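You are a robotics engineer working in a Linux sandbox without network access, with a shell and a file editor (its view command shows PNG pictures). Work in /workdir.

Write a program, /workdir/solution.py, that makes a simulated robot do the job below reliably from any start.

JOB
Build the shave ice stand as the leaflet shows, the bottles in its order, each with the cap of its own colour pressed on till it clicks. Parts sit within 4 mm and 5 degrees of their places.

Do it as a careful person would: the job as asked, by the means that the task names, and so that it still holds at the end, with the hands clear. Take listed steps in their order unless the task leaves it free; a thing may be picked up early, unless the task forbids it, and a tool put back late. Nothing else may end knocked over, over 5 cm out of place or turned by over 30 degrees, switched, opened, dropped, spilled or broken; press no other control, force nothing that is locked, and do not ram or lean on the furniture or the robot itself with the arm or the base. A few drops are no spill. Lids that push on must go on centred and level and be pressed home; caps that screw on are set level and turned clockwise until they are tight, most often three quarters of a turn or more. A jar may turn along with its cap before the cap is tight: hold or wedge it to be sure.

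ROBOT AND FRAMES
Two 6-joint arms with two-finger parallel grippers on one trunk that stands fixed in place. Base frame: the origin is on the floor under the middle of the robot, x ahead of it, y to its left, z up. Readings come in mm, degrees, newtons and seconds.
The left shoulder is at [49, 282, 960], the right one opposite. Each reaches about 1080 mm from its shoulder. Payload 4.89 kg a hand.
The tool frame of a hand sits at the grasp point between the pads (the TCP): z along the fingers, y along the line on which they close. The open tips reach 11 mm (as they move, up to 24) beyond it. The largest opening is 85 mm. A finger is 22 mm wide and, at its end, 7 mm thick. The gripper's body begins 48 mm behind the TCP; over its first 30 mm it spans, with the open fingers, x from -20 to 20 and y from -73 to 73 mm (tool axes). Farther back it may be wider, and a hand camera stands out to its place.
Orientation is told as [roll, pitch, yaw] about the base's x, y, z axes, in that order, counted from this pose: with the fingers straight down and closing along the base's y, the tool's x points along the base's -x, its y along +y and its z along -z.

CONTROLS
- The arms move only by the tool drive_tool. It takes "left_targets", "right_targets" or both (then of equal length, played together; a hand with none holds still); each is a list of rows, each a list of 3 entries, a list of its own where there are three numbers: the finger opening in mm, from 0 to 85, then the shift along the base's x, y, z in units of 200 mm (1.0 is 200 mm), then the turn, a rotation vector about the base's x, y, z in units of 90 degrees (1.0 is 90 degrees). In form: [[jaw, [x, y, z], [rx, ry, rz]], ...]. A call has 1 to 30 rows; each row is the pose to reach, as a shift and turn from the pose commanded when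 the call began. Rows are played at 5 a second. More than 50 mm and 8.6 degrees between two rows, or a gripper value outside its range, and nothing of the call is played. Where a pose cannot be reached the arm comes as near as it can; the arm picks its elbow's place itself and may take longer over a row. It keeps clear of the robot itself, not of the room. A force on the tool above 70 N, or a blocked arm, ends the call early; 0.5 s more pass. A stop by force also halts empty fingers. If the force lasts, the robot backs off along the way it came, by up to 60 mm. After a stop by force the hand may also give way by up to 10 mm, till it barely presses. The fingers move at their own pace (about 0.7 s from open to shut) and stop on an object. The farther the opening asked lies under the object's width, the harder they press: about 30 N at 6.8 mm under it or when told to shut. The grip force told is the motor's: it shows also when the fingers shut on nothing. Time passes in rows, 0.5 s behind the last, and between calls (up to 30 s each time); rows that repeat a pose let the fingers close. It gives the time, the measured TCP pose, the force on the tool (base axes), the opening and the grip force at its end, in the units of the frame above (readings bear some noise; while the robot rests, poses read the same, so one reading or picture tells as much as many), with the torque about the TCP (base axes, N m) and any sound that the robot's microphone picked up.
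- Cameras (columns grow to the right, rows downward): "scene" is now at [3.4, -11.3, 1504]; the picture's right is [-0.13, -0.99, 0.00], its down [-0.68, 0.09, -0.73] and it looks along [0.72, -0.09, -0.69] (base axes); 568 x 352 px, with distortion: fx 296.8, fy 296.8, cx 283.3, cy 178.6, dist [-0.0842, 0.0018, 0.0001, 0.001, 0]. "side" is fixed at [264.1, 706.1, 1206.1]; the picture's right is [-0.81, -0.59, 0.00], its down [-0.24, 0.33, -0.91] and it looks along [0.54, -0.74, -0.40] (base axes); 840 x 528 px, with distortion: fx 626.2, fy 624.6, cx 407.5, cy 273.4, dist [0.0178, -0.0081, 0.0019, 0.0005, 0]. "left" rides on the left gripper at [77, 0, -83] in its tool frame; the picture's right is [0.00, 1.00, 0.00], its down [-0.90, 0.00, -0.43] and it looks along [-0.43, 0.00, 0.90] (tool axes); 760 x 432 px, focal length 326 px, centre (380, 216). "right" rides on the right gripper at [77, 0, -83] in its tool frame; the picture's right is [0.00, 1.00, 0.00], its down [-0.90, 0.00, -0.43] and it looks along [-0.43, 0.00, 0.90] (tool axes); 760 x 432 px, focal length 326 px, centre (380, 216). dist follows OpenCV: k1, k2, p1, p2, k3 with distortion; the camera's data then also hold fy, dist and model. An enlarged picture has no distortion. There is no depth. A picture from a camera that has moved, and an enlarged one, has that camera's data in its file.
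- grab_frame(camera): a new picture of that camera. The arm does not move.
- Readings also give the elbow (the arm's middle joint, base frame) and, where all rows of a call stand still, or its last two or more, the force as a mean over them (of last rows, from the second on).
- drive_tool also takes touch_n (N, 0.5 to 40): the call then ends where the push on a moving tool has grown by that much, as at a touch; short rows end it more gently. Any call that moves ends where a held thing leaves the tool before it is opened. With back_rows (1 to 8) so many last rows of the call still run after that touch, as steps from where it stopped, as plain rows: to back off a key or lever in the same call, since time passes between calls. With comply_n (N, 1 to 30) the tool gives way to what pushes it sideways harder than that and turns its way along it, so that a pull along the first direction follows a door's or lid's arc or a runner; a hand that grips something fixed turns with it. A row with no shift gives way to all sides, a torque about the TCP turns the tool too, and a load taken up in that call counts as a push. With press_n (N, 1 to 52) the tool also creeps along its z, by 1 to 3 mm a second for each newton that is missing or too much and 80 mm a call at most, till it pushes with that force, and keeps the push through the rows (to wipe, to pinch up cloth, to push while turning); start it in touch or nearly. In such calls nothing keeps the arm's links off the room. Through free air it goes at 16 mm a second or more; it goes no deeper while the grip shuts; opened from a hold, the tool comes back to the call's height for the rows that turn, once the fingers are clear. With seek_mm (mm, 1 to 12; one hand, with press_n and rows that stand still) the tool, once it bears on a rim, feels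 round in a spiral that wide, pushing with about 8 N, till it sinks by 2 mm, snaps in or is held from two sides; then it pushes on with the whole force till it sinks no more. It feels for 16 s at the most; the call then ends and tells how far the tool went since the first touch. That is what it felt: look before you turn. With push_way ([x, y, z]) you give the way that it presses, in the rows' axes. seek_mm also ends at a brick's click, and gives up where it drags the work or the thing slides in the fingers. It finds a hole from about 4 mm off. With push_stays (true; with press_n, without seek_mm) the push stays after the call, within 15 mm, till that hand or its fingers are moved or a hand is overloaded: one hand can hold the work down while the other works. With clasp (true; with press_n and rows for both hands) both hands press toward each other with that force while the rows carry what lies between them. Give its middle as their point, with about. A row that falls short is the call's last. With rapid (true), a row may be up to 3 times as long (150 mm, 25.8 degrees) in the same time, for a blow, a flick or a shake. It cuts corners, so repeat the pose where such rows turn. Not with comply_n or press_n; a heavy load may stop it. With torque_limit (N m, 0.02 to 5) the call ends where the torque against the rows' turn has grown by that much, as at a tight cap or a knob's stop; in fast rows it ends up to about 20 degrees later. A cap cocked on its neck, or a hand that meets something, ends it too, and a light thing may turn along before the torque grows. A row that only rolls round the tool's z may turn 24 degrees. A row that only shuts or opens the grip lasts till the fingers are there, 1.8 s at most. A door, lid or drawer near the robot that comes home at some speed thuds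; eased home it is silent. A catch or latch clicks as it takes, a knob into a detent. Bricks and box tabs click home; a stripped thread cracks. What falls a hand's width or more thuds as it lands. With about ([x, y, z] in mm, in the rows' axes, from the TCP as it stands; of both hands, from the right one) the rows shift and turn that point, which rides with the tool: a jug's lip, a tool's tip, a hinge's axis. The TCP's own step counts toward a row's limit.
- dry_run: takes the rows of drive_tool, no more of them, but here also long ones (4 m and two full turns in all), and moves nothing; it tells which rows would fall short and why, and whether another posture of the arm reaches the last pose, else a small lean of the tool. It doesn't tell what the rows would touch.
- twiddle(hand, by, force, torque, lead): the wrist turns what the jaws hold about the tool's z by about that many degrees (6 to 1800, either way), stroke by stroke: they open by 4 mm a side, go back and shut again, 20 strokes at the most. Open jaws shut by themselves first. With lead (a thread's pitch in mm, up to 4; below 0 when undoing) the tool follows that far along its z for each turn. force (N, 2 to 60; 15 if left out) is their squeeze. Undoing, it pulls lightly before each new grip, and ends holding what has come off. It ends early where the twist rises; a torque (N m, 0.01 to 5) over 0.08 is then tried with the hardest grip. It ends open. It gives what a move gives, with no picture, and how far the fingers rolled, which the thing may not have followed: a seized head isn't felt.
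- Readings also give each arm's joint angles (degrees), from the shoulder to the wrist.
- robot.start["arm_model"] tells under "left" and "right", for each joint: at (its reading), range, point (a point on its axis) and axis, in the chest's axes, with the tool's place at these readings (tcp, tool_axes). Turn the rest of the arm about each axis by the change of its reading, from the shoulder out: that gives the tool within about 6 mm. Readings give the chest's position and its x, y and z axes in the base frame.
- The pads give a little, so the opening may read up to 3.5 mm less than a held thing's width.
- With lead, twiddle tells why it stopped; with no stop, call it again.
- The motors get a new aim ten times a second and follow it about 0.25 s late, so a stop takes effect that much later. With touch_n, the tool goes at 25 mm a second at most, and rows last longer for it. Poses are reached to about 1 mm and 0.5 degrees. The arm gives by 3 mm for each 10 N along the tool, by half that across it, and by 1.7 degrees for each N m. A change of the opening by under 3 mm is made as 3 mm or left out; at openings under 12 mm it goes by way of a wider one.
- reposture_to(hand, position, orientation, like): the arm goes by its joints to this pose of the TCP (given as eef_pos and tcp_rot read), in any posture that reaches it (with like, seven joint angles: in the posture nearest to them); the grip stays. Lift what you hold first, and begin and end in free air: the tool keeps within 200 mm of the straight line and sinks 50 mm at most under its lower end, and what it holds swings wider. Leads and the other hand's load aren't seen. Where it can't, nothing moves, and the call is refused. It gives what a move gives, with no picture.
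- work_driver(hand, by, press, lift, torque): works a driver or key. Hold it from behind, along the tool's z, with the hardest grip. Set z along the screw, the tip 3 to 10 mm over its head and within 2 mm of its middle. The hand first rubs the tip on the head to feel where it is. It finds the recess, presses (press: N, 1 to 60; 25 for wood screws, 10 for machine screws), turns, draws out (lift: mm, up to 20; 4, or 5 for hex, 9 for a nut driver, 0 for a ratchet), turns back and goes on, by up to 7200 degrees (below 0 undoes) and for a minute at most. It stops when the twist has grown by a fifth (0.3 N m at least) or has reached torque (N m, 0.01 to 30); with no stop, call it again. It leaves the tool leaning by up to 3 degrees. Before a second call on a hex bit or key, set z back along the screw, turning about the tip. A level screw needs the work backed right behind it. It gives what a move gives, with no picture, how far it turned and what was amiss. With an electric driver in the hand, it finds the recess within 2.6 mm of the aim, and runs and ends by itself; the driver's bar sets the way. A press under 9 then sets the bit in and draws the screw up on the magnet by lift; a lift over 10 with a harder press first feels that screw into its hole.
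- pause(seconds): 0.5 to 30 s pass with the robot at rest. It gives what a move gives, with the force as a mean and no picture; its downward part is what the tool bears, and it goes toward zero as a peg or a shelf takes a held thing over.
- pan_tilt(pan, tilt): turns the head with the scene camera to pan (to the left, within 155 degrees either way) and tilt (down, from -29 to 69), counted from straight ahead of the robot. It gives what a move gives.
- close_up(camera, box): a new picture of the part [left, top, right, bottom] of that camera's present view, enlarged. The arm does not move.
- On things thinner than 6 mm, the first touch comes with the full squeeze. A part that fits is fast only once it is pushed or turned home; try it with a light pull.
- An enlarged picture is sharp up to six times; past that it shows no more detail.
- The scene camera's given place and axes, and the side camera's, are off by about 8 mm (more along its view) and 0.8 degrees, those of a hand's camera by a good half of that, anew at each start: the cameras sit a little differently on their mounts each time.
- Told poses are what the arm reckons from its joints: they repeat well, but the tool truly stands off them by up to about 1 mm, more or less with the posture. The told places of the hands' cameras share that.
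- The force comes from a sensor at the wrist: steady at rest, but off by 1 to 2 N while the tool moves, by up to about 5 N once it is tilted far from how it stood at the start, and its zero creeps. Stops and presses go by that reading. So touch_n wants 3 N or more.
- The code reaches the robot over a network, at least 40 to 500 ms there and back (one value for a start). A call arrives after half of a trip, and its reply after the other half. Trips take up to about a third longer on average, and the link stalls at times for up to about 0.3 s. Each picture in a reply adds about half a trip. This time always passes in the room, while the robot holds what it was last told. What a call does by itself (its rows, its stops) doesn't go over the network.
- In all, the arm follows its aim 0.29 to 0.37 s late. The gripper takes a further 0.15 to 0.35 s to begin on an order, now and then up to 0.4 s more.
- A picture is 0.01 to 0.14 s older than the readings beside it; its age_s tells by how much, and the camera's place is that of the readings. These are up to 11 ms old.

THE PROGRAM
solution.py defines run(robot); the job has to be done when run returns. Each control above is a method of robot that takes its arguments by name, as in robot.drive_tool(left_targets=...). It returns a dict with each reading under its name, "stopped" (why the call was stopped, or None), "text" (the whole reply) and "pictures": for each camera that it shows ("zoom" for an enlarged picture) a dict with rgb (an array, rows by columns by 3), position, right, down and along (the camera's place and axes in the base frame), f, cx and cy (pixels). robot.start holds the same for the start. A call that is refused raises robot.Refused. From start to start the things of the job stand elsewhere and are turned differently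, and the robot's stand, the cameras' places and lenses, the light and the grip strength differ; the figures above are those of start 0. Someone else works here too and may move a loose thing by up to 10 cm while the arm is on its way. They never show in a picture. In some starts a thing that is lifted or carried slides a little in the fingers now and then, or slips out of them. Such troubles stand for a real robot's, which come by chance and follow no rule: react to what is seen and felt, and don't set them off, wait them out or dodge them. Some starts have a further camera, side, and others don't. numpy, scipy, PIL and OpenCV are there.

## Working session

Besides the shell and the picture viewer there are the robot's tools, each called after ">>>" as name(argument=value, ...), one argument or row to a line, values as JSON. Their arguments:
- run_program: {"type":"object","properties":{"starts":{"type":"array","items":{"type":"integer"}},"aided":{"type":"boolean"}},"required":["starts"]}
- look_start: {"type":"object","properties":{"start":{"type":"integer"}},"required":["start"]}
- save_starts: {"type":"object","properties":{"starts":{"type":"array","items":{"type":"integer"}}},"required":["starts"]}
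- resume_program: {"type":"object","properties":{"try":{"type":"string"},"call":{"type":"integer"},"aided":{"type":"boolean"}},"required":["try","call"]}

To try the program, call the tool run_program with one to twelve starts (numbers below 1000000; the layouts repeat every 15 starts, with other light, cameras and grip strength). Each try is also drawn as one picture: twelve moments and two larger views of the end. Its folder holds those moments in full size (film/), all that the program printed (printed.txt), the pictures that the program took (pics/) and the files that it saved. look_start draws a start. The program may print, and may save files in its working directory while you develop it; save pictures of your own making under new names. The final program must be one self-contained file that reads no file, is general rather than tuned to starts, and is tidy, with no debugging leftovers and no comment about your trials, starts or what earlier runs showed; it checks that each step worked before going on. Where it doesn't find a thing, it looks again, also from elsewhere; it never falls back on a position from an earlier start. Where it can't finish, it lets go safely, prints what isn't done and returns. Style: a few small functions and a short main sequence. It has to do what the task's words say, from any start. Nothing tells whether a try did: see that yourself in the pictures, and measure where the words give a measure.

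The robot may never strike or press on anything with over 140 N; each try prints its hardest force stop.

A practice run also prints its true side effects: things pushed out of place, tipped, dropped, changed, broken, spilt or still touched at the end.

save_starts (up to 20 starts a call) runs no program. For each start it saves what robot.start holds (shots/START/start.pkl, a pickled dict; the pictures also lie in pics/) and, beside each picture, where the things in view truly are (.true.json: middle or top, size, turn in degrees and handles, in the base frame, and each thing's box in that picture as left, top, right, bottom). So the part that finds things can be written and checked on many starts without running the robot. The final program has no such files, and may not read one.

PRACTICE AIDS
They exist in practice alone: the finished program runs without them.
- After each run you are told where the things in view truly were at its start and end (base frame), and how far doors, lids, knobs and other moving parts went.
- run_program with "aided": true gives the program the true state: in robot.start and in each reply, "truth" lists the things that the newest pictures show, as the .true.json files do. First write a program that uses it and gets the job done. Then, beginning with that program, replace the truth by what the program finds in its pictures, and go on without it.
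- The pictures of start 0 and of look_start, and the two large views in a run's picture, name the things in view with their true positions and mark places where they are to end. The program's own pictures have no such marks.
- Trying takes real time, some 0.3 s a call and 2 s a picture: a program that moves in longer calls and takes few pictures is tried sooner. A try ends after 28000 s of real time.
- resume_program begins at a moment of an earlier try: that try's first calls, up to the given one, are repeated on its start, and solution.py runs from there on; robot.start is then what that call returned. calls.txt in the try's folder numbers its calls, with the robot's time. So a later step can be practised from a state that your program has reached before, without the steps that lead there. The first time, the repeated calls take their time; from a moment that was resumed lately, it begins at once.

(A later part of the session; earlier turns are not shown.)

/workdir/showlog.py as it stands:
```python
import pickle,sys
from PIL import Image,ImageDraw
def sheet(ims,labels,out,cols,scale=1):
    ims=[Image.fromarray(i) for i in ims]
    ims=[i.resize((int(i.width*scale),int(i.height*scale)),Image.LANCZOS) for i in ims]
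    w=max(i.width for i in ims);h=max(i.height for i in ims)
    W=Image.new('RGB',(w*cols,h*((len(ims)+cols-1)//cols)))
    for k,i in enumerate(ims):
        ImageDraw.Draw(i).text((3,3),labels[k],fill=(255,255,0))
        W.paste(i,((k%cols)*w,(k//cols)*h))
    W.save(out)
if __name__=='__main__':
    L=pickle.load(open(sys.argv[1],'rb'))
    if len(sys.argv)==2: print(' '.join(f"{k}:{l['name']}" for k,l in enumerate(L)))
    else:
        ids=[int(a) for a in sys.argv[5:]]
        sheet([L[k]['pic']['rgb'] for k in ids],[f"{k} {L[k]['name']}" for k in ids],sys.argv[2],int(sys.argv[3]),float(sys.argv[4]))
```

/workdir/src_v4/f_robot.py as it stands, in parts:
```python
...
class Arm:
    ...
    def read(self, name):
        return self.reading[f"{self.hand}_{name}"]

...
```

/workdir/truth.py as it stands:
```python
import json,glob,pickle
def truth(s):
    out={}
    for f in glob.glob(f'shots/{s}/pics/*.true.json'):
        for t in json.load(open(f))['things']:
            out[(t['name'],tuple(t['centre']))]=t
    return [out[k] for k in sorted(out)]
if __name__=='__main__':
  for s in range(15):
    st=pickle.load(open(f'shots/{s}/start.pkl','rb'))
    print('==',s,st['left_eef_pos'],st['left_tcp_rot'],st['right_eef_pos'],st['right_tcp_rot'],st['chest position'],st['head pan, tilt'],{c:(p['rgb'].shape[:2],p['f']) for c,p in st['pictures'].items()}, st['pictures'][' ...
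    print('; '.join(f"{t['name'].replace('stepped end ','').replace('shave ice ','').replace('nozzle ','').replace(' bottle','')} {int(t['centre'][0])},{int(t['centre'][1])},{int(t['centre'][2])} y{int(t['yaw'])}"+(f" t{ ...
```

>>> run_program(
  starts=[75,76,77,78,79,81,83,85],
  aided=true,
)

```text
start 75: the program ran to its end; ended at 1369 s after 442 calls; force stops 0; side effects: sv coconut cap on the floor; picture: runs/019_start75/film.png
truly, at the start (base frame, mm): stand base middle [865.0, -100.0, 752.0], turned -90.0 degrees; five-hole rail middle [675.0, 109.0, 745.0], turned -87.0 degrees; three-hole rail middle [680.0, -300.0, 745.0], turned -91.0 degrees; surfboard sign middle [902.0, -405.0, 833.0], turned -53.0 degrees; stepped end block middle [626.0, -214.0, 769.0], turned 0.0 degrees; stepped end block middle [767.0, -366.0, 769.0], turned -160.0 degrees; cherry bottle middle [1084.0, 167.0, 795.0], turned 1.0 degrees; mango bottle middle [919.0, 154.0, 795.0], turned -41.0 degrees; lemon bottle middle [1039.0, 249.0, 795.0], turned 147.0 degrees; lime bottle middle [776.0, 327.0, 795.0], turned -98.0 degrees; coconut bottle middle [969.0, 376.0, 795.0], turned -73.0 degrees; shave ice cup middle [738.0, -557.0, 770.0], turned 23.0 degrees; shave ice cup middle [891.0, -550.0, 770.0], turned 109.0 degrees; shave ice cup middle [1124.0, -378.0, 770.0], turned -76.0 degrees; nozzle cap middle [842.0, 193.0, 750.0], turned 178.0 degrees; nozzle cap middle [759.0, 149.0, 750.0], turned 93.0 degrees
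truly, at the end (base frame, mm): stand base middle [865.0, -100.0, 752.0], turned -90.0 degrees; five-hole rail middle [888.0, -102.0, 807.0], turned -90.0 degrees; three-hole rail middle [813.0, -101.0, 782.0], turned 90.0 degrees; surfboard sign middle [902.0, -405.0, 833.0], turned -53.0 degrees; stepped end block middle [851.0, 59.0, 786.0], turned -90.0 degrees; stepped end block middle [850.0, -261.0, 786.0], turned -90.0 degrees; cherry bottle middle [889.0, 11.0, 812.0], turned -18.0 degrees; mango bottle middle [888.0, -46.0, 812.0], turned -45.0 degrees; lemon bottle middle [889.0, -102.0, 812.0], turned 122.0 degrees; lime bottle middle [888.0, -160.0, 812.0], turned -122.0 degrees; coconut bottle middle [889.0, -216.0, 812.0], turned -117.0 degrees; shave ice cup middle [738.0, -557.0, 770.0], turned 23.0 degrees; shave ice cup middle [891.0, -550.0, 770.0], turned 109.0 degrees; shave ice cup middle [1124.0, -378.0, 770.0], turned -76.0 degrees; nozzle cap middle [889.0, 11.0, 876.0], turned 96.0 degrees; nozzle cap middle [888.0, -46.0, 876.0], turned 155.0 degrees
blue cap: chaos
yellow cap: chaos
yellow cap: chaos
Not done: yellow cap, blue cap, pink cup, pink cup, pink cup, brown sign

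start 76: the program ran to its end; ended at 1396 s after 468 calls; force stops 0; side effects: none; picture: runs/019_start76/film.png
truly, at the start (base frame, mm): stand base middle [865.0, -100.0, 752.0], turned -90.0 degrees; five-hole rail middle [674.0, 102.0, 745.0], turned -94.0 degrees; three-hole rail middle [671.0, -285.0, 745.0], turned -94.0 degrees; surfboard sign middle [945.0, -380.0, 833.0], turned -69.0 degrees; stepped end block middle [745.0, -405.0, 769.0], turned -5.0 degrees; stepped end block middle [1056.0, -400.0, 769.0], turned 49.0 degrees; cherry bottle middle [709.0, 341.0, 795.0], turned 63.0 degrees; mango bottle middle [830.0, 276.0, 795.0], turned -153.0 degrees; lemon bottle middle [776.0, 422.0, 795.0], turned 133.0 degrees; lime bottle middle [826.0, 123.0, 795.0], turned 68.0 degrees; coconut bottle middle [922.0, 192.0, 795.0], turned -45.0 degrees; shave ice cup middle [707.0, -539.0, 770.0], turned 102.0 degrees; shave ice cup middle [812.0, -474.0, 770.0], turned -103.0 degrees; shave ice cup middle [1010.0, -578.0, 770.0], turned 36.0 degrees; nozzle cap middle [1071.0, 274.0, 750.0], turned 71.0 degrees; nozzle cap middle [898.0, 124.0, 750.0], turned 137.0 degrees
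truly, at the end (base frame, mm): stand base middle [865.0, -100.0, 752.0], turned -90.0 degrees; five-hole rail middle [888.0, -99.0, 807.0], turned -90.0 degrees; three-hole rail middle [813.0, -100.0, 782.0], turned -90.0 degrees; surfboard sign middle [939.0, -100.0, 850.0], turned -90.0 degrees; stepped end block middle [850.0, 60.0, 786.0], turned -90.0 degrees; stepped end block middle [850.0, -260.0, 786.0], turned -90.0 degrees; cherry bottle middle [888.0, 14.0, 812.0], turned 30.0 degrees; mango bottle middle [889.0, -41.0, 812.0], turned 155.0 degrees; lemon bottle middle [889.0, -100.0, 812.0], turned 101.0 degrees; lime bottle middle [888.0, -156.0, 812.0], turned 70.0 degrees; coconut bottle middle [889.0, -214.0, 812.0], turned -77.0 degrees; shave ice cup middle [813.0, -9.0, 787.0], turned 141.0 degrees; shave ice cup middle [813.0, -100.0, 787.0], turned -93.0 degrees; shave ice cup middle [813.0, -190.0, 787.0], turned 61.0 degrees; nozzle cap middle [888.0, 14.0, 876.0], turned 161.0 degrees; nozzle cap middle [889.0, -41.0, 876.0], turned 157.0 degrees
brown three-hole rail: chaos
yellow cap: chaos
The stand is built.

start 77: the program ran to its end; ended at 1408 s after 516 calls; force stops 0; side effects: none; picture: runs/019_start77/film.png
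truly, at the start (base frame, mm): stand base middle [852.0, -35.0, 752.0], turned 94.0 degrees; five-hole rail middle [688.0, 131.0, 745.0], turned -86.0 degrees; three-hole rail middle [676.0, -234.0, 745.0], turned 92.0 degrees; surfboard sign middle [964.0, -347.0, 833.0], turned -63.0 degrees; stepped end block middle [821.0, -278.0, 769.0], turned -89.0 degrees; stepped end block middle [822.0, -360.0, 769.0], turned -77.0 degrees; cherry bottle middle [727.0, 384.0, 795.0], turned -42.0 degrees; mango bottle middle [996.0, 228.0, 795.0], turned -180.0 degrees; lemon bottle middle [897.0, 401.0, 795.0], turned -143.0 degrees; lime bottle middle [909.0, 226.0, 795.0], turned 77.0 degrees; coconut bottle middle [812.0, 386.0, 795.0], turned -157.0 degrees; shave ice cup middle [949.0, -503.0, 770.0], turned -11.0 degrees; shave ice cup middle [863.0, -574.0, 770.0], turned 96.0 degrees; shave ice cup middle [763.0, -478.0, 770.0], turned 117.0 degrees; nozzle cap middle [780.0, 220.0, 750.0], turned 69.0 degrees; nozzle cap middle [832.0, 244.0, 750.0], turned 163.0 degrees
truly, at the end (base frame, mm): stand base middle [852.0, -35.0, 752.0], turned 94.0 degrees; five-hole rail middle [831.0, -37.0, 807.0], turned -86.0 degrees; three-hole rail middle [904.0, -32.0, 782.0], turned 94.0 degrees; surfboard sign middle [779.0, -40.0, 850.0], turned -86.0 degrees; stepped end block middle [877.0, -194.0, 786.0], turned 94.0 degrees; stepped end block middle [857.0, 126.0, 786.0], turned 94.0 degrees; cherry bottle middle [838.0, -151.0, 812.0], turned -75.0 degrees; mango bottle middle [833.0, -93.0, 812.0], turned 125.0 degrees; lemon bottle middle [830.0, -37.0, 812.0], turned -178.0 degrees; lime bottle middle [827.0, 20.0, 812.0], turned 42.0 degrees; coconut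 bottle middle [824.0, 77.0, 812.0], turned -165.0 degrees; shave ice cup middle [898.0, 57.0, 787.0], turned 25.0 degrees; shave ice cup middle [904.0, -32.0, 787.0], turned 46.0 degrees; shave ice cup middle [910.0, -122.0, 787.0], turned -67.0 degrees; nozzle cap middle [838.0, -151.0, 876.0], turned 158.0 degrees; nozzle cap middle [833.0, -93.0, 876.0], turned -140.0 degrees
yellow bottle: chaos
blue cap: it slipped out of the fingers
blue cap: chaos
pink cup: chaos
The stand is built.

start 78: the program ran to its end; ended at 281 s after 115 calls; force stops 0; side effects: none; picture: runs/019_start78/film.png
truly, at the start (base frame, mm): stand base middle [901.0, -50.0, 752.0], turned -91.0 degrees; five-hole rail middle [669.0, 150.0, 745.0], turned -94.0 degrees; three-hole rail middle [662.0, -225.0, 745.0], turned -88.0 degrees; surfboard sign middle [915.0, -324.0, 833.0], turned -95.0 degrees; stepped end block middle [802.0, -268.0, 769.0], turned -93.0 degrees; stepped end block middle [786.0, -363.0, 769.0], turned 82.0 degrees; cherry bottle middle [816.0, 317.0, 795.0], turned 177.0 degrees; mango bottle middle [1053.0, 290.0, 795.0], turned 53.0 degrees; lemon bottle middle [788.0, 245.0, 795.0], turned -179.0 degrees; lime bottle middle [855.0, 215.0, 795.0], turned -136.0 degrees; coconut bottle middle [949.0, 203.0, 795.0], turned -26.0 degrees; shave ice cup middle [747.0, -467.0, 770.0], turned 148.0 degrees; shave ice cup middle [941.0, -511.0, 770.0], turned -162.0 degrees; shave ice cup middle [1057.0, -403.0, 770.0], turned -163.0 degrees; nozzle cap middle [1107.0, 195.0, 750.0], turned -96.0 degrees; nozzle cap middle [960.0, 355.0, 750.0], turned -147.0 degrees
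truly, at the end (base frame, mm): stand base middle [901.0, -50.0, 752.0], turned -91.0 degrees; five-hole rail middle [924.0, -51.0, 807.0], turned -91.0 degrees; three-hole rail middle [849.0, -50.0, 782.0], turned -91.0 degrees; surfboard sign middle [915.0, -324.0, 833.0], turned -95.0 degrees; stepped end block middle [884.0, -210.0, 786.0], turned -91.0 degrees; stepped end block middle [889.0, 110.0, 786.0], turned -91.0 degrees; cherry bottle middle [925.0, 63.0, 812.0], turned 176.0 degrees; mango bottle middle [1053.0, 290.0, 795.0], turned 53.0 degrees; lemon bottle middle [923.0, -52.0, 812.0], turned 137.0 degrees; lime bottle middle [855.0, 215.0, 795.0], turned -136.0 degrees; coconut bottle middle [949.0, 203.0, 795.0], turned -26.0 degrees; shave ice cup middle [747.0, -467.0, 770.0], turned 148.0 degrees; shave ice cup middle [941.0, -511.0, 770.0], turned -162.0 degrees; shave ice cup middle [1057.0, -403.0, 770.0], turned -163.0 degrees; nozzle cap middle [1107.0, 195.0, 750.0], turned -96.0 degrees; nozzle cap middle [960.0, 355.0, 750.0], turned -147.0 degrees
red bottle: chaos
green bottle: no free way
green bottle: no free way
green bottle: no free way
green bottle: no free way
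green bottle: no free way
green bottle: no free way
green bottle: no free way
green bottle: no free way
green bottle: no free way
green bottle: no free way
green bottle: no free way
green bottle: no free way
green bottle: no free way
green bottle: no free way
green bottle: no free way
green bottle: no free way
green bottle: no free way
green bottle: no free way
green bottle: no free way
green bottle: no free way
green bottle: no free way
green bottle: no free way
green bottle: no free way
green bottle: no free way
green bottle: no free way
green bottle: no free way
green bottle: no free way
green bottle: no free way
green bottle: no free way
green bottle: no free way
green bottle: no free way
green bottle: no free way
green bottle: no free way
green bottle: no free way
green bottle: no free way
green bottle: no free way
green bottle: no free way
green bottle: no free way
green bottle: no free way
green bottle: no free way
green bottle: no free way
Not done: red bottle, orange bottle, green bottle, blue bottle, red cap, orange cap, yellow cap, green cap, blue cap, pink cup, pink cup, pink cup, brown sign

start 79: the program ran to its end; ended at 1372 s after 487 calls; force stops 0; side effects: none; picture: runs/019_start79/film.png
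truly, at the start (base frame, mm): stand base middle [881.0, -92.0, 752.0], turned -93.0 degrees; five-hole rail middle [691.0, 95.0, 745.0], turned -88.0 degrees; three-hole rail middle [698.0, -294.0, 745.0], turned -89.0 degrees; surfboard sign middle [957.0, -374.0, 833.0], turned -92.0 degrees; stepped end block middle [822.0, -320.0, 769.0], turned -98.0 degrees; stepped end block middle [712.0, -560.0, 769.0], turned -13.0 degrees; cherry bottle middle [819.0, 206.0, 795.0], turned -173.0 degrees; mango bottle middle [960.0, 380.0, 795.0], turned 106.0 degrees; lemon bottle middle [750.0, 337.0, 795.0], turned -88.0 degrees; lime bottle middle [838.0, 275.0, 795.0], turned -87.0 degrees; coconut bottle middle [923.0, 187.0, 795.0], turned -162.0 degrees; shave ice cup middle [1093.0, -470.0, 770.0], turned 161.0 degrees; shave ice cup middle [820.0, -435.0, 770.0], turned -92.0 degrees; shave ice cup middle [880.0, -628.0, 770.0], turned -59.0 degrees; nozzle cap middle [771.0, 280.0, 750.0], turned 111.0 degrees; nozzle cap middle [689.0, 364.0, 750.0], turned -6.0 degrees
truly, at the end (base frame, mm): stand base middle [881.0, -92.0, 752.0], turned -93.0 degrees; five-hole rail middle [903.0, -93.0, 807.0], turned -93.0 degrees; three-hole rail middle [829.0, -89.0, 782.0], turned 87.0 degrees; surfboard sign middle [955.0, -96.0, 850.0], turned -93.0 degrees; stepped end block middle [874.0, 68.0, 786.0], turned -93.0 degrees; stepped end block middle [858.0, -251.0, 786.0], turned -93.0 degrees; cherry bottle middle [908.0, 20.0, 812.0], turned 131.0 degrees; mango bottle middle [906.0, -36.0, 812.0], turned 45.0 degrees; lemon bottle middle [903.0, -93.0, 812.0], turned -112.0 degrees; lime bottle middle [900.0, -150.0, 812.0], turned -106.0 degrees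; coconut bottle middle [897.0, -207.0, 812.0], turned 96.0 degrees; shave ice cup middle [829.0, -88.0, 787.0], turned 155.0 degrees; shave ice cup middle [824.0, -178.0, 787.0], turned -62.0 degrees; shave ice cup middle [833.0, 1.0, 787.0], turned -24.0 degrees; nozzle cap middle [908.0, 20.0, 876.0], turned 138.0 degrees; nozzle cap middle [906.0, -36.0, 876.0], turned 144.0 degrees
tan five-hole rail: the hand met something
blue bottle: chaos
blue bottle: chaos
blue cap: it slipped out of the fingers
The stand is built.

start 81: the program ran to its end; ended at 1160 s after 381 calls; force stops 0; side effects: none; picture: runs/019_start81/film.png
truly, at the start (base frame, mm): stand base middle [860.0, -101.0, 752.0], turned -90.0 degrees; five-hole rail middle [670.0, 245.0, 745.0], turned 79.0 degrees; three-hole rail middle [676.0, -257.0, 745.0], turned -98.0 degrees; surfboard sign middle [966.0, -388.0, 833.0], turned -77.0 degrees; stepped end block middle [815.0, -326.0, 769.0], turned -97.0 degrees; stepped end block middle [842.0, -385.0, 769.0], turned -95.0 degrees; cherry bottle middle [839.0, 257.0, 795.0], turned 1.0 degrees; mango bottle middle [1017.0, 38.0, 795.0], turned 57.0 degrees; lemon bottle middle [844.0, 148.0, 795.0], turned 170.0 degrees; lime bottle middle [1043.0, 249.0, 795.0], turned -146.0 degrees; coconut bottle middle [947.0, 247.0, 795.0], turned 131.0 degrees; shave ice cup middle [699.0, -553.0, 770.0], turned 170.0 degrees; shave ice cup middle [937.0, -525.0, 770.0], turned -98.0 degrees; shave ice cup middle [1105.0, -361.0, 770.0], turned -123.0 degrees; nozzle cap middle [711.0, 11.0, 750.0], turned 122.0 degrees; nozzle cap middle [909.0, 125.0, 750.0], turned -64.0 degrees
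truly, at the end (base frame, mm): stand base middle [854.0, -103.0, 752.0], turned -92.0 degrees; five-hole rail middle [961.0, -80.0, 780.0], turned 120.0 degrees; three-hole rail middle [802.0, -101.0, 782.0], turned -92.0 degrees; surfboard sign middle [966.0, -388.0, 833.0], turned -77.0 degrees; stepped end block middle [845.0, 58.0, 787.0], turned -92.0 degrees; stepped end block middle [833.0, -263.0, 786.0], turned -92.0 degrees; cherry bottle middle [696.0, 155.0, 795.0], turned 126.0 degrees; mango bottle middle [1017.0, 38.0, 795.0], turned 57.0 degrees; lemon bottle middle [907.0, 17.0, 814.0], turned -161.0 degrees; lime bottle middle [1043.0, 249.0, 795.0], turned -146.0 degrees; coconut bottle middle [947.0, 247.0, 795.0], turned 131.0 degrees; shave ice cup middle [699.0, -553.0, 770.0], turned 170.0 degrees; shave ice cup middle [937.0, -525.0, 770.0], turned -98.0 degrees; shave ice cup middle [1105.0, -361.0, 770.0], turned -123.0 degrees; nozzle cap middle [711.0, 11.0, 750.0], turned 122.0 degrees; nozzle cap middle [909.0, 125.0, 750.0], turned -64.0 degrees
red bottle: chaos
yellow bottle: chaos
yellow bottle: the hand met something
yellow bottle: the hand met something
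red bottle: the stand is not where it was
red bottle: it doesn't go in
Not done: tan five-hole rail, red bottle, orange bottle, yellow bottle, green bottle, blue bottle, red cap, orange cap, yellow cap, green cap, blue cap, pink cup, pink cup, pink cup, brown sign

start 83: the program ran to its end; ended at 1606 s after 561 calls; force stops 0; side effects: none; picture: runs/019_start83/film.png
truly, at the start (base frame, mm): stand base middle [844.0, -81.0, 752.0], turned -88.0 degrees; five-hole rail middle [690.0, 94.0, 745.0], turned -89.0 degrees; three-hole rail middle [650.0, -297.0, 745.0], turned -90.0 degrees; surfboard sign middle [922.0, -394.0, 833.0], turned -84.0 degrees; stepped end block middle [813.0, -338.0, 769.0], turned -94.0 degrees; stepped end block middle [788.0, -439.0, 769.0], turned 72.0 degrees; cherry bottle middle [957.0, 247.0, 795.0], turned 106.0 degrees; mango bottle middle [1017.0, 92.0, 795.0], turned 26.0 degrees; lemon bottle middle [930.0, 316.0, 795.0], turned 173.0 degrees; lime bottle middle [1041.0, 199.0, 795.0], turned -68.0 degrees; coconut bottle middle [914.0, 167.0, 795.0], turned 57.0 degrees; shave ice cup middle [680.0, -529.0, 770.0], turned -34.0 degrees; shave ice cup middle [963.0, -585.0, 770.0], turned 2.0 degrees; shave ice cup middle [1073.0, -483.0, 770.0], turned -81.0 degrees; nozzle cap middle [920.0, 391.0, 750.0], turned -168.0 degrees; nozzle cap middle [802.0, 379.0, 750.0], turned 85.0 degrees
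truly, at the end (base frame, mm): stand base middle [844.0, -81.0, 752.0], turned -88.0 degrees; five-hole rail middle [867.0, -79.0, 807.0], turned -88.0 degrees; three-hole rail middle [792.0, -82.0, 782.0], turned 92.0 degrees; surfboard sign middle [922.0, -394.0, 833.0], turned -84.0 degrees; stepped end block middle [825.0, 79.0, 786.0], turned -88.0 degrees; stepped end block middle [834.0, -241.0, 786.0], turned -88.0 degrees; cherry bottle middle [864.0, 35.0, 812.0], turned 103.0 degrees; mango bottle middle [866.0, -22.0, 812.0], turned -32.0 degrees; lemon bottle middle [867.0, -78.0, 812.0], turned -172.0 degrees; lime bottle middle [870.0, -137.0, 812.0], turned 58.0 degrees; coconut bottle middle [870.0, -193.0, 812.0], turned 34.0 degrees; shave ice cup middle [680.0, -529.0, 770.0], turned -34.0 degrees; shave ice cup middle [963.0, -585.0, 770.0], turned 2.0 degrees; shave ice cup middle [1073.0, -483.0, 770.0], turned -81.0 degrees; nozzle cap middle [864.0, 35.0, 876.0], turned 109.0 degrees; nozzle cap middle [866.0, -22.0, 876.0], turned 155.0 degrees
white end block: chaos
tan five-hole rail: chaos
blue bottle: chaos
green bottle: it slipped out of the fingers
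green bottle: chaos
green bottle: chaos
green cap: chaos
Not done: green cap, pink cup, pink cup, pink cup, brown sign

start 85: the program ran to its end; ended at 1919 s after 601 calls; force stops 0; side effects: none; picture: runs/019_start85/film.png
truly, at the start (base frame, mm): stand base middle [847.0, -17.0, 752.0], turned -88.0 degrees; five-hole rail middle [685.0, 150.0, 745.0], turned -89.0 degrees; three-hole rail middle [672.0, -322.0, 745.0], turned -86.0 degrees; surfboard sign middle [975.0, -358.0, 833.0], turned -82.0 degrees; stepped end block middle [824.0, -251.0, 769.0], turned -71.0 degrees; stepped end block middle [1112.0, -399.0, 769.0], turned 18.0 degrees; cherry bottle middle [851.0, 295.0, 795.0], turned -43.0 degrees; mango bottle middle [967.0, 313.0, 795.0], turned 87.0 degrees; lemon bottle middle [814.0, 223.0, 795.0], turned 52.0 degrees; lime bottle middle [968.0, 233.0, 795.0], turned 33.0 degrees; coconut bottle middle [886.0, 215.0, 795.0], turned -167.0 degrees; shave ice cup middle [784.0, -335.0, 770.0], turned 106.0 degrees; shave ice cup middle [832.0, -513.0, 770.0], turned 122.0 degrees; shave ice cup middle [894.0, -414.0, 770.0], turned -75.0 degrees; nozzle cap middle [712.0, 394.0, 750.0], turned 37.0 degrees; nozzle cap middle [783.0, 297.0, 750.0], turned 46.0 degrees
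truly, at the end (base frame, mm): stand base middle [852.0, -22.0, 752.0], turned -93.0 degrees; five-hole rail middle [874.0, -24.0, 807.0], turned -93.0 degrees; three-hole rail middle [801.0, -20.0, 782.0], turned 87.0 degrees; surfboard sign middle [860.0, -279.0, 833.0], turned -150.0 degrees; stepped end block middle [847.0, 138.0, 786.0], turned -93.0 degrees; stepped end block middle [827.0, -181.0, 786.0], turned -93.0 degrees; cherry bottle middle [880.0, 88.0, 812.0], turned -37.0 degrees; mango bottle middle [878.0, 32.0, 812.0], turned 63.0 degrees; lemon bottle middle [874.0, -25.0, 812.0], turned 8.0 degrees; lime bottle middle [870.0, -82.0, 812.0], turned 12.0 degrees; coconut bottle middle [867.0, -139.0, 812.0], turned -149.0 degrees; shave ice cup middle [784.0, -335.0, 770.0], turned 106.0 degrees; shave ice cup middle [832.0, -513.0, 770.0], turned 122.0 degrees; shave ice cup middle [894.0, -414.0, 770.0], turned -75.0 degrees; nozzle cap middle [880.0, 88.0, 876.0], turned 133.0 degrees; nozzle cap middle [878.0, 32.0, 876.0], turned -124.0 degrees
green bottle: chaos
green bottle: chaos
green bottle: chaos
green bottle: chaos
yellow cap: chaos
orange cap: chaos
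blue cap: chaos
green cap: chaos
Not done: green cap, blue cap, pink cup, pink cup, pink cup, brown sign
```

```bash
cd /workdir && for s in 75 78 81 83 85; do echo "=== $s"; awk '/CHAOS/{f=1} f' runs/019_start$s/notes.txt | grep -a -E '^CHAOS|^!!|search|^==|pushed|gone' | sed -E 's/array//g; s/ +/ /g; s/[()]//g' | uniq | awk '{k=substr($0,1,40)} !(k==p2||k==p1){print} {p2=p1;p1=k}' | cut -c1-110 | awk 'NR<=60' | grep -v -E '^== .* seat' ; done; cat see.py
```

```text
=== 75
CHAOS drop blue cap [770. 51. 840.]
!! chaos
 search blue cap 0.23 [ 890., -216., 877.], [-0.1, -0. , 1. ] False
 search blue cap 0.3 [ 891., -215., 876.], [-0.1, -0. , 1. ] False
CHAOS drop yellow cap [967. 156. 852.]
!! chaos
 search yellow cap 0.8 [960., 98., 750.], [ 0.9, -0.2, -0.4] False
 search blue cap 0.28 [ 890., -215., 877.], [-0., -0., 1.] False
 search blue cap 0.34 [ 889., -214., 878.], [-0. , -0.1, 1. ] False
== yellow cap left 41 11.4 stop 48.0 48.0
CHAOS drop yellow cap [826. 63. 851.]
!! chaos
 search yellow cap 0.87 [847., 36., 785.], [-0., -0., -1.] False
 search blue cap 0.25 [ 890., -215., 877.], [-0.1, -0. , 1. ] False
 search blue cap 0.3 [ 891., -217., 876.], [-0.1, 0. , 1. ] False
 search blue cap 0.22 [ 889., -215., 877.], [-0., -0., 1.] False
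 search blue cap 0.28 [ 891., -217., 877.], [-0., 0., 1.] False
=== 78
CHAOS drop low red bottle [926. 64. 824.]
!! chaos
!! no free way
=== 81
CHAOS drop red bottle [885. 65. 850.]
!! chaos
 search red bottle 0.18 [881., 10., 817.], [-0., -0., 1.] False
 search red bottle 0.21 [881., 10., 816.], [-0., -0., 1.] False
CHAOS drop yellow bottle [878. 13. 843.]
!! chaos
 search red bottle 0.04 [881., 9., 814.], [-0.1, 0. , 1. ] False
 search yellow bottle 0.6 [882., 7., 816.], [ 0. , 0.3, -1. ] False
 search red bottle 0.0 None False
== yellow bottle right 38 2.0 stop 18.0 18.0
!! the hand met something
 search red bottle 0.61 [882., -84., 828.], [ 0., -1., 0.] False
== yellow bottle right 38 2.0 stop 18.0 18.0
!! the hand met something
== red bottle right 38 0.0 stop 39.0 50.0
!! the stand is not where it was
 search red bottle 0.87 [706., 167., 795.], [ 0., -0., 1.] False
 search yellow bottle 0.84 [879., 11., 813.], [ 0., -0., 1.] False
!! it doesn't go in
 search tan five-hole rail 0.77 [961., -81., 780.], [-0. , -0.2, 1. ] False
 search red bottle 0.86 [697., 155., 795.], [ 0., -0., 1.] False
 search yellow bottle 0.84 [907., 16., 815.], [ 0.1, -0. , 1. ] False
=== 83
CHAOS drop low white end block [ 833. -243. 782.]
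!! chaos
 search white end block 0.84 [ 830., -224., 772.], [-0.3, 1. , -0. ] False
== white end block right 66 2.0 stop 41.0 50.0
CHAOS drop tan five-hole rail [850. -57. 836.]
!! chaos
 search tan five-hole rail 0.86 [818., -71., 802.], [-0.4, -0. , 0.9] False
CHAOS drop low blue bottle [ 869. -193. 814.]
!! chaos
 search blue bottle 0.74 [ 869., -195., 812.], [0., 0., 1.] True
!! it slipped out of the fingers
 search green bottle 0.8 [1096., 117., 759.], [ 1. , -0.3, -0. ] False
== green bottle left 38 2.6 stop 40.0 40.0
CHAOS drop low green bottle [ 650. -100. 767.]
!! chaos
 search green bottle 0.79 [ 644., -149., 759.], [-0., -1., 0.] False
CHAOS drop low green bottle [ 868. -134. 814.]
!! chaos
 search green bottle 0.77 [ 869., -137., 813.], [-0., -0., 1.] True
CHAOS drop green cap [ 806. -107. 874.]
!! chaos
 search green cap 0.73 [ 833., -106., 802.], [ 0.3, -0. , 1. ] False
== yellow cap left 26 0.0 stop 4.0 4.0
=== 85
CHAOS drop green bottle [941. 123. 861.]
!! chaos
 search green bottle 0.78 [982., 107., 765.], [ 0.8, 0.5, -0.3] False
== green bottle left 38 0.0 stop 24.0 40.0
CHAOS drop green bottle [755. -28. 833.]
!! chaos
 search green bottle 0.83 [654., 54., 759.], [-1. , -0.1, -0. ] False
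 search yellow cap 0.83 [604., 75., 750.], [ 0.1, -0.9, -0.4] False
== green bottle right 38 0.0 stop 30.0 60.0
CHAOS drop low green bottle [665. -10. 747.]
!! chaos
 search green bottle 0.84 [661., -13., 795.], [ 0., -0., 1.] False
CHAOS drop green bottle [728. -64. 944.]
!! chaos
 search green bottle 0.9 [667., -73., 759.], [-1. , -0.1, -0. ] False
CHAOS drop yellow cap [623. 80. 781.]
!! chaos
 search yellow cap 0.87 [635., 57., 750.], [ 0.3, -0.9, -0.4] False
CHAOS drop orange cap [782. 280. 781.]
!! chaos
 search orange cap 0.85 [837., 271., 750.], [ 0.8, 0.5, -0.4] False
== blue cap left 26 0.0 stop 6.0 6.0
CHAOS drop blue cap [816. -50. 876.]
!! chaos
 search blue cap 0.77 [807., -23., 777.], [-0., 0., 1.] False
== green cap left 36 9.0 stop 40.0 40.0
CHAOS drop low green cap [665. 6. 772.]
!! chaos
 search green cap 0.26 [871., -81., 876.], [-0.1, -0. , 1. ] False
 search green cap 0.33 [871., -81., 877.], [-0.1, 0. , 1. ] False
 search green cap 0.26 [872., -81., 876.], [-0.1, -0. , 1. ] False
 search green cap 0.3 [870., -81., 877.], [-0.1, -0. , 1. ] False
from lib import *
# see.py cols scale run:n ...
ims=[];lab=[]
for a in sys.argv[3:]:
    if ':' in a: run,a=a.split(':')
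    raw=a.endswith('r');pic,parts=shot(run,int(a.rstrip('r')));im=np.uint8(pic.rgb).copy()
    for part in [] if raw else parts:
        for q in pic.project(pic.outline(part,parts)[0]):cv2.circle(im,tuple(np.int32(q*16)),12,(255,0,255) if part.colour not in('pink','red') else (0,255,0),-1,cv2.LINE_AA,4)
    ims.append(im);lab.append(f'{run[4:]} {a}')
sheet(ims,lab,'v/a.png',int(sys.argv[1]),float(sys.argv[2]))
```

```bash
cd /workdir && cat > t19.py <<'E'
import glob,re,sys,numpy as np
for d in sum((sorted(glob.glob(f'runs/{p}_start*')) for p in sys.argv[1:]),[]):
    L=open(d+'/notes.txt',errors='ignore').read().split('\n');head='';calls=[];n=0
    for l in L:
        if l.startswith('=='):head=' '.join(l.split()[1:5]);calls=[];n+=1
        if m:=re.match(r'\s+\d+ t=(\d+)/\d+ . \[(.*?)\] F.*? w(\S+)/(\S+) g(\d+)(.*)',l):calls.append((int(m[1]),np.array(m[2].split(),float),int(m[5]),m[6]))
        if 'slipped out' in l:
            g=next((k for k,c in enumerate(calls) if c[2]>8),None)
            if g is None: print(d[5:],head,'?');continue
            s=next((c for c in calls[g:] if 'left the tool' in c[3]),calls[-1])
            print(d[5:],'move',n,head,'dt',s[0]-calls[g][0],'moved',(s[1]-calls[g][1]).round(),'z',s[1][2].round(),re.findall(r'row \d+',s[3]),'call',[k for k,c in enumerate(calls) if c is s][0]-g)
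E
python t19.py 007 008 009 010 011 012 013 016 019; awk '/CHAOS/{f=1} f' runs/019_start78/notes.txt | head -30 | cut -c1-150
```

```text
008_start4 move 15 yellow cap left 26 dt 4 moved [   0. -117.   60.] z 825.0 ['row 10'] call 2
010_start40 move 4 brown three-hole rail right dt 4 moved [ 52.  -3. 314.] z 1078.0 ['row 11'] call 2
011_start43 move 5 green bottle right 38 dt 1 moved [-1.  1. 28.] z 852.0 ['row 4'] call 1
011_start43 move 21 pink cup right 57.5 dt 1 moved [-0.  0. 10.] z 814.0 ['row 2'] call 1
011_start44 move 5 tan five-hole rail right dt 2 moved [-1. -0. 27.] z 792.0 ['row 4'] call 1
011_start44 move 8 blue bottle left 38 dt 2 moved [-1.  0. 29.] z 852.0 ['row 4'] call 1
011_start45 pink cup right 57.5 ?
011_start45 pink cup right 57.5 ?
011_start45 pink cup right 57.5 ?
011_start48 move 25 brown sign right 11.8 dt 31 moved [ 59. 272.  41.] z 911.0 ['row 4'] call 7
011_start49 tan five-hole rail right ?
011_start49 move 20 yellow cap left 26 dt 5 moved [  -1. -121.   64.] z 829.0 ['row 10'] call 2
011_start55 move 5 tan five-hole rail right dt 4 moved [ 61. -41. 157.] z 922.0 ['row 9'] call 2
012_start45 move 1 pink cup right 57.5 dt 4 moved [ 43. 125.  50.] z 849.0 ['row 6'] call 2
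012_start45 move 4 brown sign right 11.8 dt 4 moved [ -0.  15. 166.] z 981.0 ['row 6'] call 2
013_start48 move 1 brown sign right 11.8 dt 10 moved [ 60. 272.  35.] z 905.0 ['row 3'] call 4
016_start13 move 1 white end block right dt 1 moved [-0.  1. 28.] z 810.0 ['row 4'] call 1
016_start13 move 17 orange cap left 26 dt 6 moved [ 10. -84.  28.] z 792.0 ['row 10'] call 2
019_start77 move 17 blue cap left 26 dt 5 moved [ -6. -57.  34.] z 799.0 ['row 8'] call 2
019_start79 move 21 blue cap left 26 dt 9 moved [ 34. -70.  56.] z 820.0 ['row 6'] call 2
019_start83 move 12 green bottle left 19 dt 9 moved [ -43. -126.   74.] z 935.0 ['row 6'] call 2
CHAOS drop low red bottle [926.  64. 824.]
   113 t=277/499 l [923.5  62.7 910. ] F[-0.2 -0.2  0. ] w46.2/46 g0   
!! chaos
   114 t=279/501 l [923.5  62.8 910. ] F[-0.2 -0.4  0.3] w50.3/50 g0   
   115 t=281/503 l [921.1  63.4 972.7] F[-0.3 -0.3  0. ] w50.3/50 g0   
== green bottle right 38 0.0 seat 30.0 30.0
!! no free way
== green bottle right 38 0.0 seat 30.0 30.0
!! no free way
== green bottle left 19 0.8 seat 30.0 30.0
!! no free way
== green bottle left 19 0.8 seat 30.0 30.0
!! no free way
== green bottle right 38 0.0 seat 50.0 50.0
!! no free way
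== green bottle right 38 0.0 seat 50.0 50.0
!! no free way
== green bottle left 19 0.8 seat 60.0 60.0
!! no free way
== green bottle left 19 0.8 seat 30.0 30.0
!! no free way
== green bottle left 19 0.8 seat 30.0 30.0
!! no free way
== green bottle left 19 0.8 seat 60.0 60.0
!! no free way
== green bottle right 38 0.0 seat 30.0 30.0
!! no free way
== green bottle right 19 0.8 seat 70.0 70.0
!! no free way
== green bottle right 38 0.0 seat 30.0 30.0
```

```bash
cd /workdir && export OMP_NUM_THREADS=1 OPENBLAS_NUM_THREADS=1 && grep -a -A14 'CHAOS drop low green cap' runs/019_start85/notes.txt | cut -c1-130; tail -22 runs/019_start85/notes.txt | tr '\n' ' ' | cut -c1-400; cat lib.py
```

```text
CHAOS drop low green cap [665.   6. 772.]
   498 t=1551/2245 l [650.4  -7.7 782.5] F[ 1.  -1.2  1.1] w30.4/28 g18   
!! chaos
   499 t=1553/2247 l [650.4  -7.7 782.6] F[ 0.9 -1.1  0.8] w48.3/48 g0   
   500 t=1556/2250 l [620.1 -20.  871.3] F[ 1.4 -1.3  0.7] w48.3/48 g0   heard: thud, thud
   501 t=1560/2255 l [ 619.7  330.2 1110. ] F[ 0.4 -0.4  0.7] w48.3/48 g0   
   502 t=1562/2257 l [ 619.9  330.1 1109.8] F[ 0.9 -0.1  0.7] w85.0/85 g0   
   504 t=1566/2262 l [ 759.9  420.5 1060. ] F[-0.1 -0.5  0.2] w85.0/85 g0   
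   506 t=1571/2268 l [ 840.2  329.7 1040.3] F[ 0.  -0.2  0.4] w85.0/85 g0   
   508 t=1575/2274 l [ 760.    59.7 1040.5] F[0.  0.  0.6] w85.0/85 g0   
   510 t=1580/2281 l [ 760.   -19.8 1019.6] F[0.2 0.6 0.4] w85.0/85 g0   
   512 t=1587/2290 l [ 400.  560. 1100.] F[0.4 0.1 0.5] w85.0/85 g0   
   513 t=1590/2295 r [ 620.3 -329.7 1110.4] F[-1.9 -1.  -0.8] w85.0/85 g0   
   514 t=1592/2296 r [ 620.3 -329.9 1110.5] F[-2.3 -1.1 -0.9] w85.0/85 g0   
   516 t=1596/2302 r [ 759.1 -420.1 1059.6] F[-1.2 -0.8 -0.6] w85.0/85 g0   
  search green cap 0.3 (array([870., -81., 877.]), array([-0.1, -0. ,  1. ])) False    pic 553    pic 555    pic 557    pic 559    pic 561    pic 565    pic 567    pic 569    pic 571    pic 573    pic 576    pic 578    pic 580    pic 583    pic 586    pic 590    pic 592    pic 594    pic 597    pic 600    601 t=1919/2795 l [ 399.3  559.9 1099.8] F[ 0.3 -0.2 -0.3] w85.0/85 g0    
import glob,pickle,time,sys
for f in sorted(glob.glob('/workdir/src/[a-x]_*.py')): exec(compile(open(f).read(),f,'exec'))
from showlog import sheet
from truth import truth
np.set_printoptions(precision=2,suppress=True,linewidth=200)
def load(s):
    L=pickle.load(open(glob.glob(f'/workdir/runs/00[56]_start{s+15}/log.pkl')[0],'rb'))
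    cams={h:Camera() for h in SIDE}
    return [Picture(l['pic'],cams[l['hand']],l['tool'],l['width']) for l in L],cams
def draw(pics,parts,out,cols=3,scale=.8,crop=None):
    ims=[]
    for p in pics:
        im=np.uint8(p.rgb);z=1
        if crop:
            c=p.project(crop[0]);w=crop[1]/p.grain(crop[0]);z=190/w
            im=cv2.warpAffine(im,np.c_[np.eye(2)*z,190-c*z],(380,380),flags=cv2.INTER_CUBIC)
        for part in parts:
            for q in p.project(p.outline(part,parts)[0]):
                if crop:q=(q-c)*z+190
                cv2.circle(im,tuple(np.int32(q*16)),12,(255,0,255) if part.colour not in('pink','red') else (0,255,0),-1,cv2.LINE_AA,4)
        ims.append(im)
    sheet(ims,[str(k) for k in range(len(ims))],out,cols,scale)
def yaw(T): return np.degrees(np.arctan2(T[1,0],T[0,0]))
def six(T): return np.r_[difference(np.eye(4),T)]
def calibrated(s):
    pics,cams=load(s);P,C=pickle.load(open(f'/workdir/v/cal{s}.pkl','rb'))
    for c,T in zip(cams.values(),C):c.pose=T
    return pics,cams,[Part(k,c,T) for (k,c),T in zip(((BASE,'teal'),(BOTTLE_RAIL,'tan'),(CUP_RAIL,'brown')),P)]
KINDS={k.name:k for k in (BASE,BLOCK,BOTTLE_RAIL,CUP_RAIL,BOTTLE,CAP,CUP,SIGN,LEAFLET)}
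def world(s): return [Part(KINDS[n],c,T) for n,c,T in pickle.load(open(f'/workdir/v/world{s}.pkl','rb'))]
def note(*a): VERBOSE[0] and print(*a)
VERBOSE=[1]
def show(*a): pass
class Dummy: start=None
def job_of(s):
    job=Job(Dummy());W=world(s)
    for t in job.things:
        w=[p for p in W if p.kind is t.kind and p.colour==t.colour][0];W.remove(w);t.pose=w.pose
    assign_seats(job,range(5));job.ground=cv2.convexHull(np.float32([t.middle[:2] for t in job.things]))
    return job
import json,os
from PIL import Image
def shot(run,n):
    """picture n of a run with the world as the program saw it"""
    d=f'/workdir/runs/{run}';L=pickle.load(open(f'{d}/look{n:03d}.pkl','rb'));parts=[];cam=Camera(L['mount'],L['gains'])
    if os.path.exists(f'{d}/world{n:03d}.pkl'):
        W,cam.pose,cam.gains=pickle.load(open(f'{d}/world{n:03d}.pkl','rb'));parts=[Part(KINDS[k],c,T) for k,c,T,_ in W]
    looks=sorted(int(x[-7:-4]) for x in glob.glob(f'{d}/look*.pkl'));fs=sorted((x for x in glob.glob(f'{d}/pics/*.png') if '/000_' not in x),key=lambda x:int(os.path.basename(x).split('_')[0]))
    f=fs[len(fs)-len(looks)+looks.index(n)]
    pic=Picture({**L['pic'],'rgb':np.array(Image.open(f).convert('RGB'))},cam,L['tool'],L['width']);pic.held=L['held']
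    return pic,parts
OFFSET=[0]
def state(run,n):
    job=Job(Dummy());S=pickle.load(open(f'/workdir/runs/{run}/state{n:03d}.pkl','rb'))
    for t,(t.pose,host,t.seat,t.done) in zip(job.things,S['things']): t.host=None if host is None else job.things[host]
    job.ground=S['ground'];return job
```

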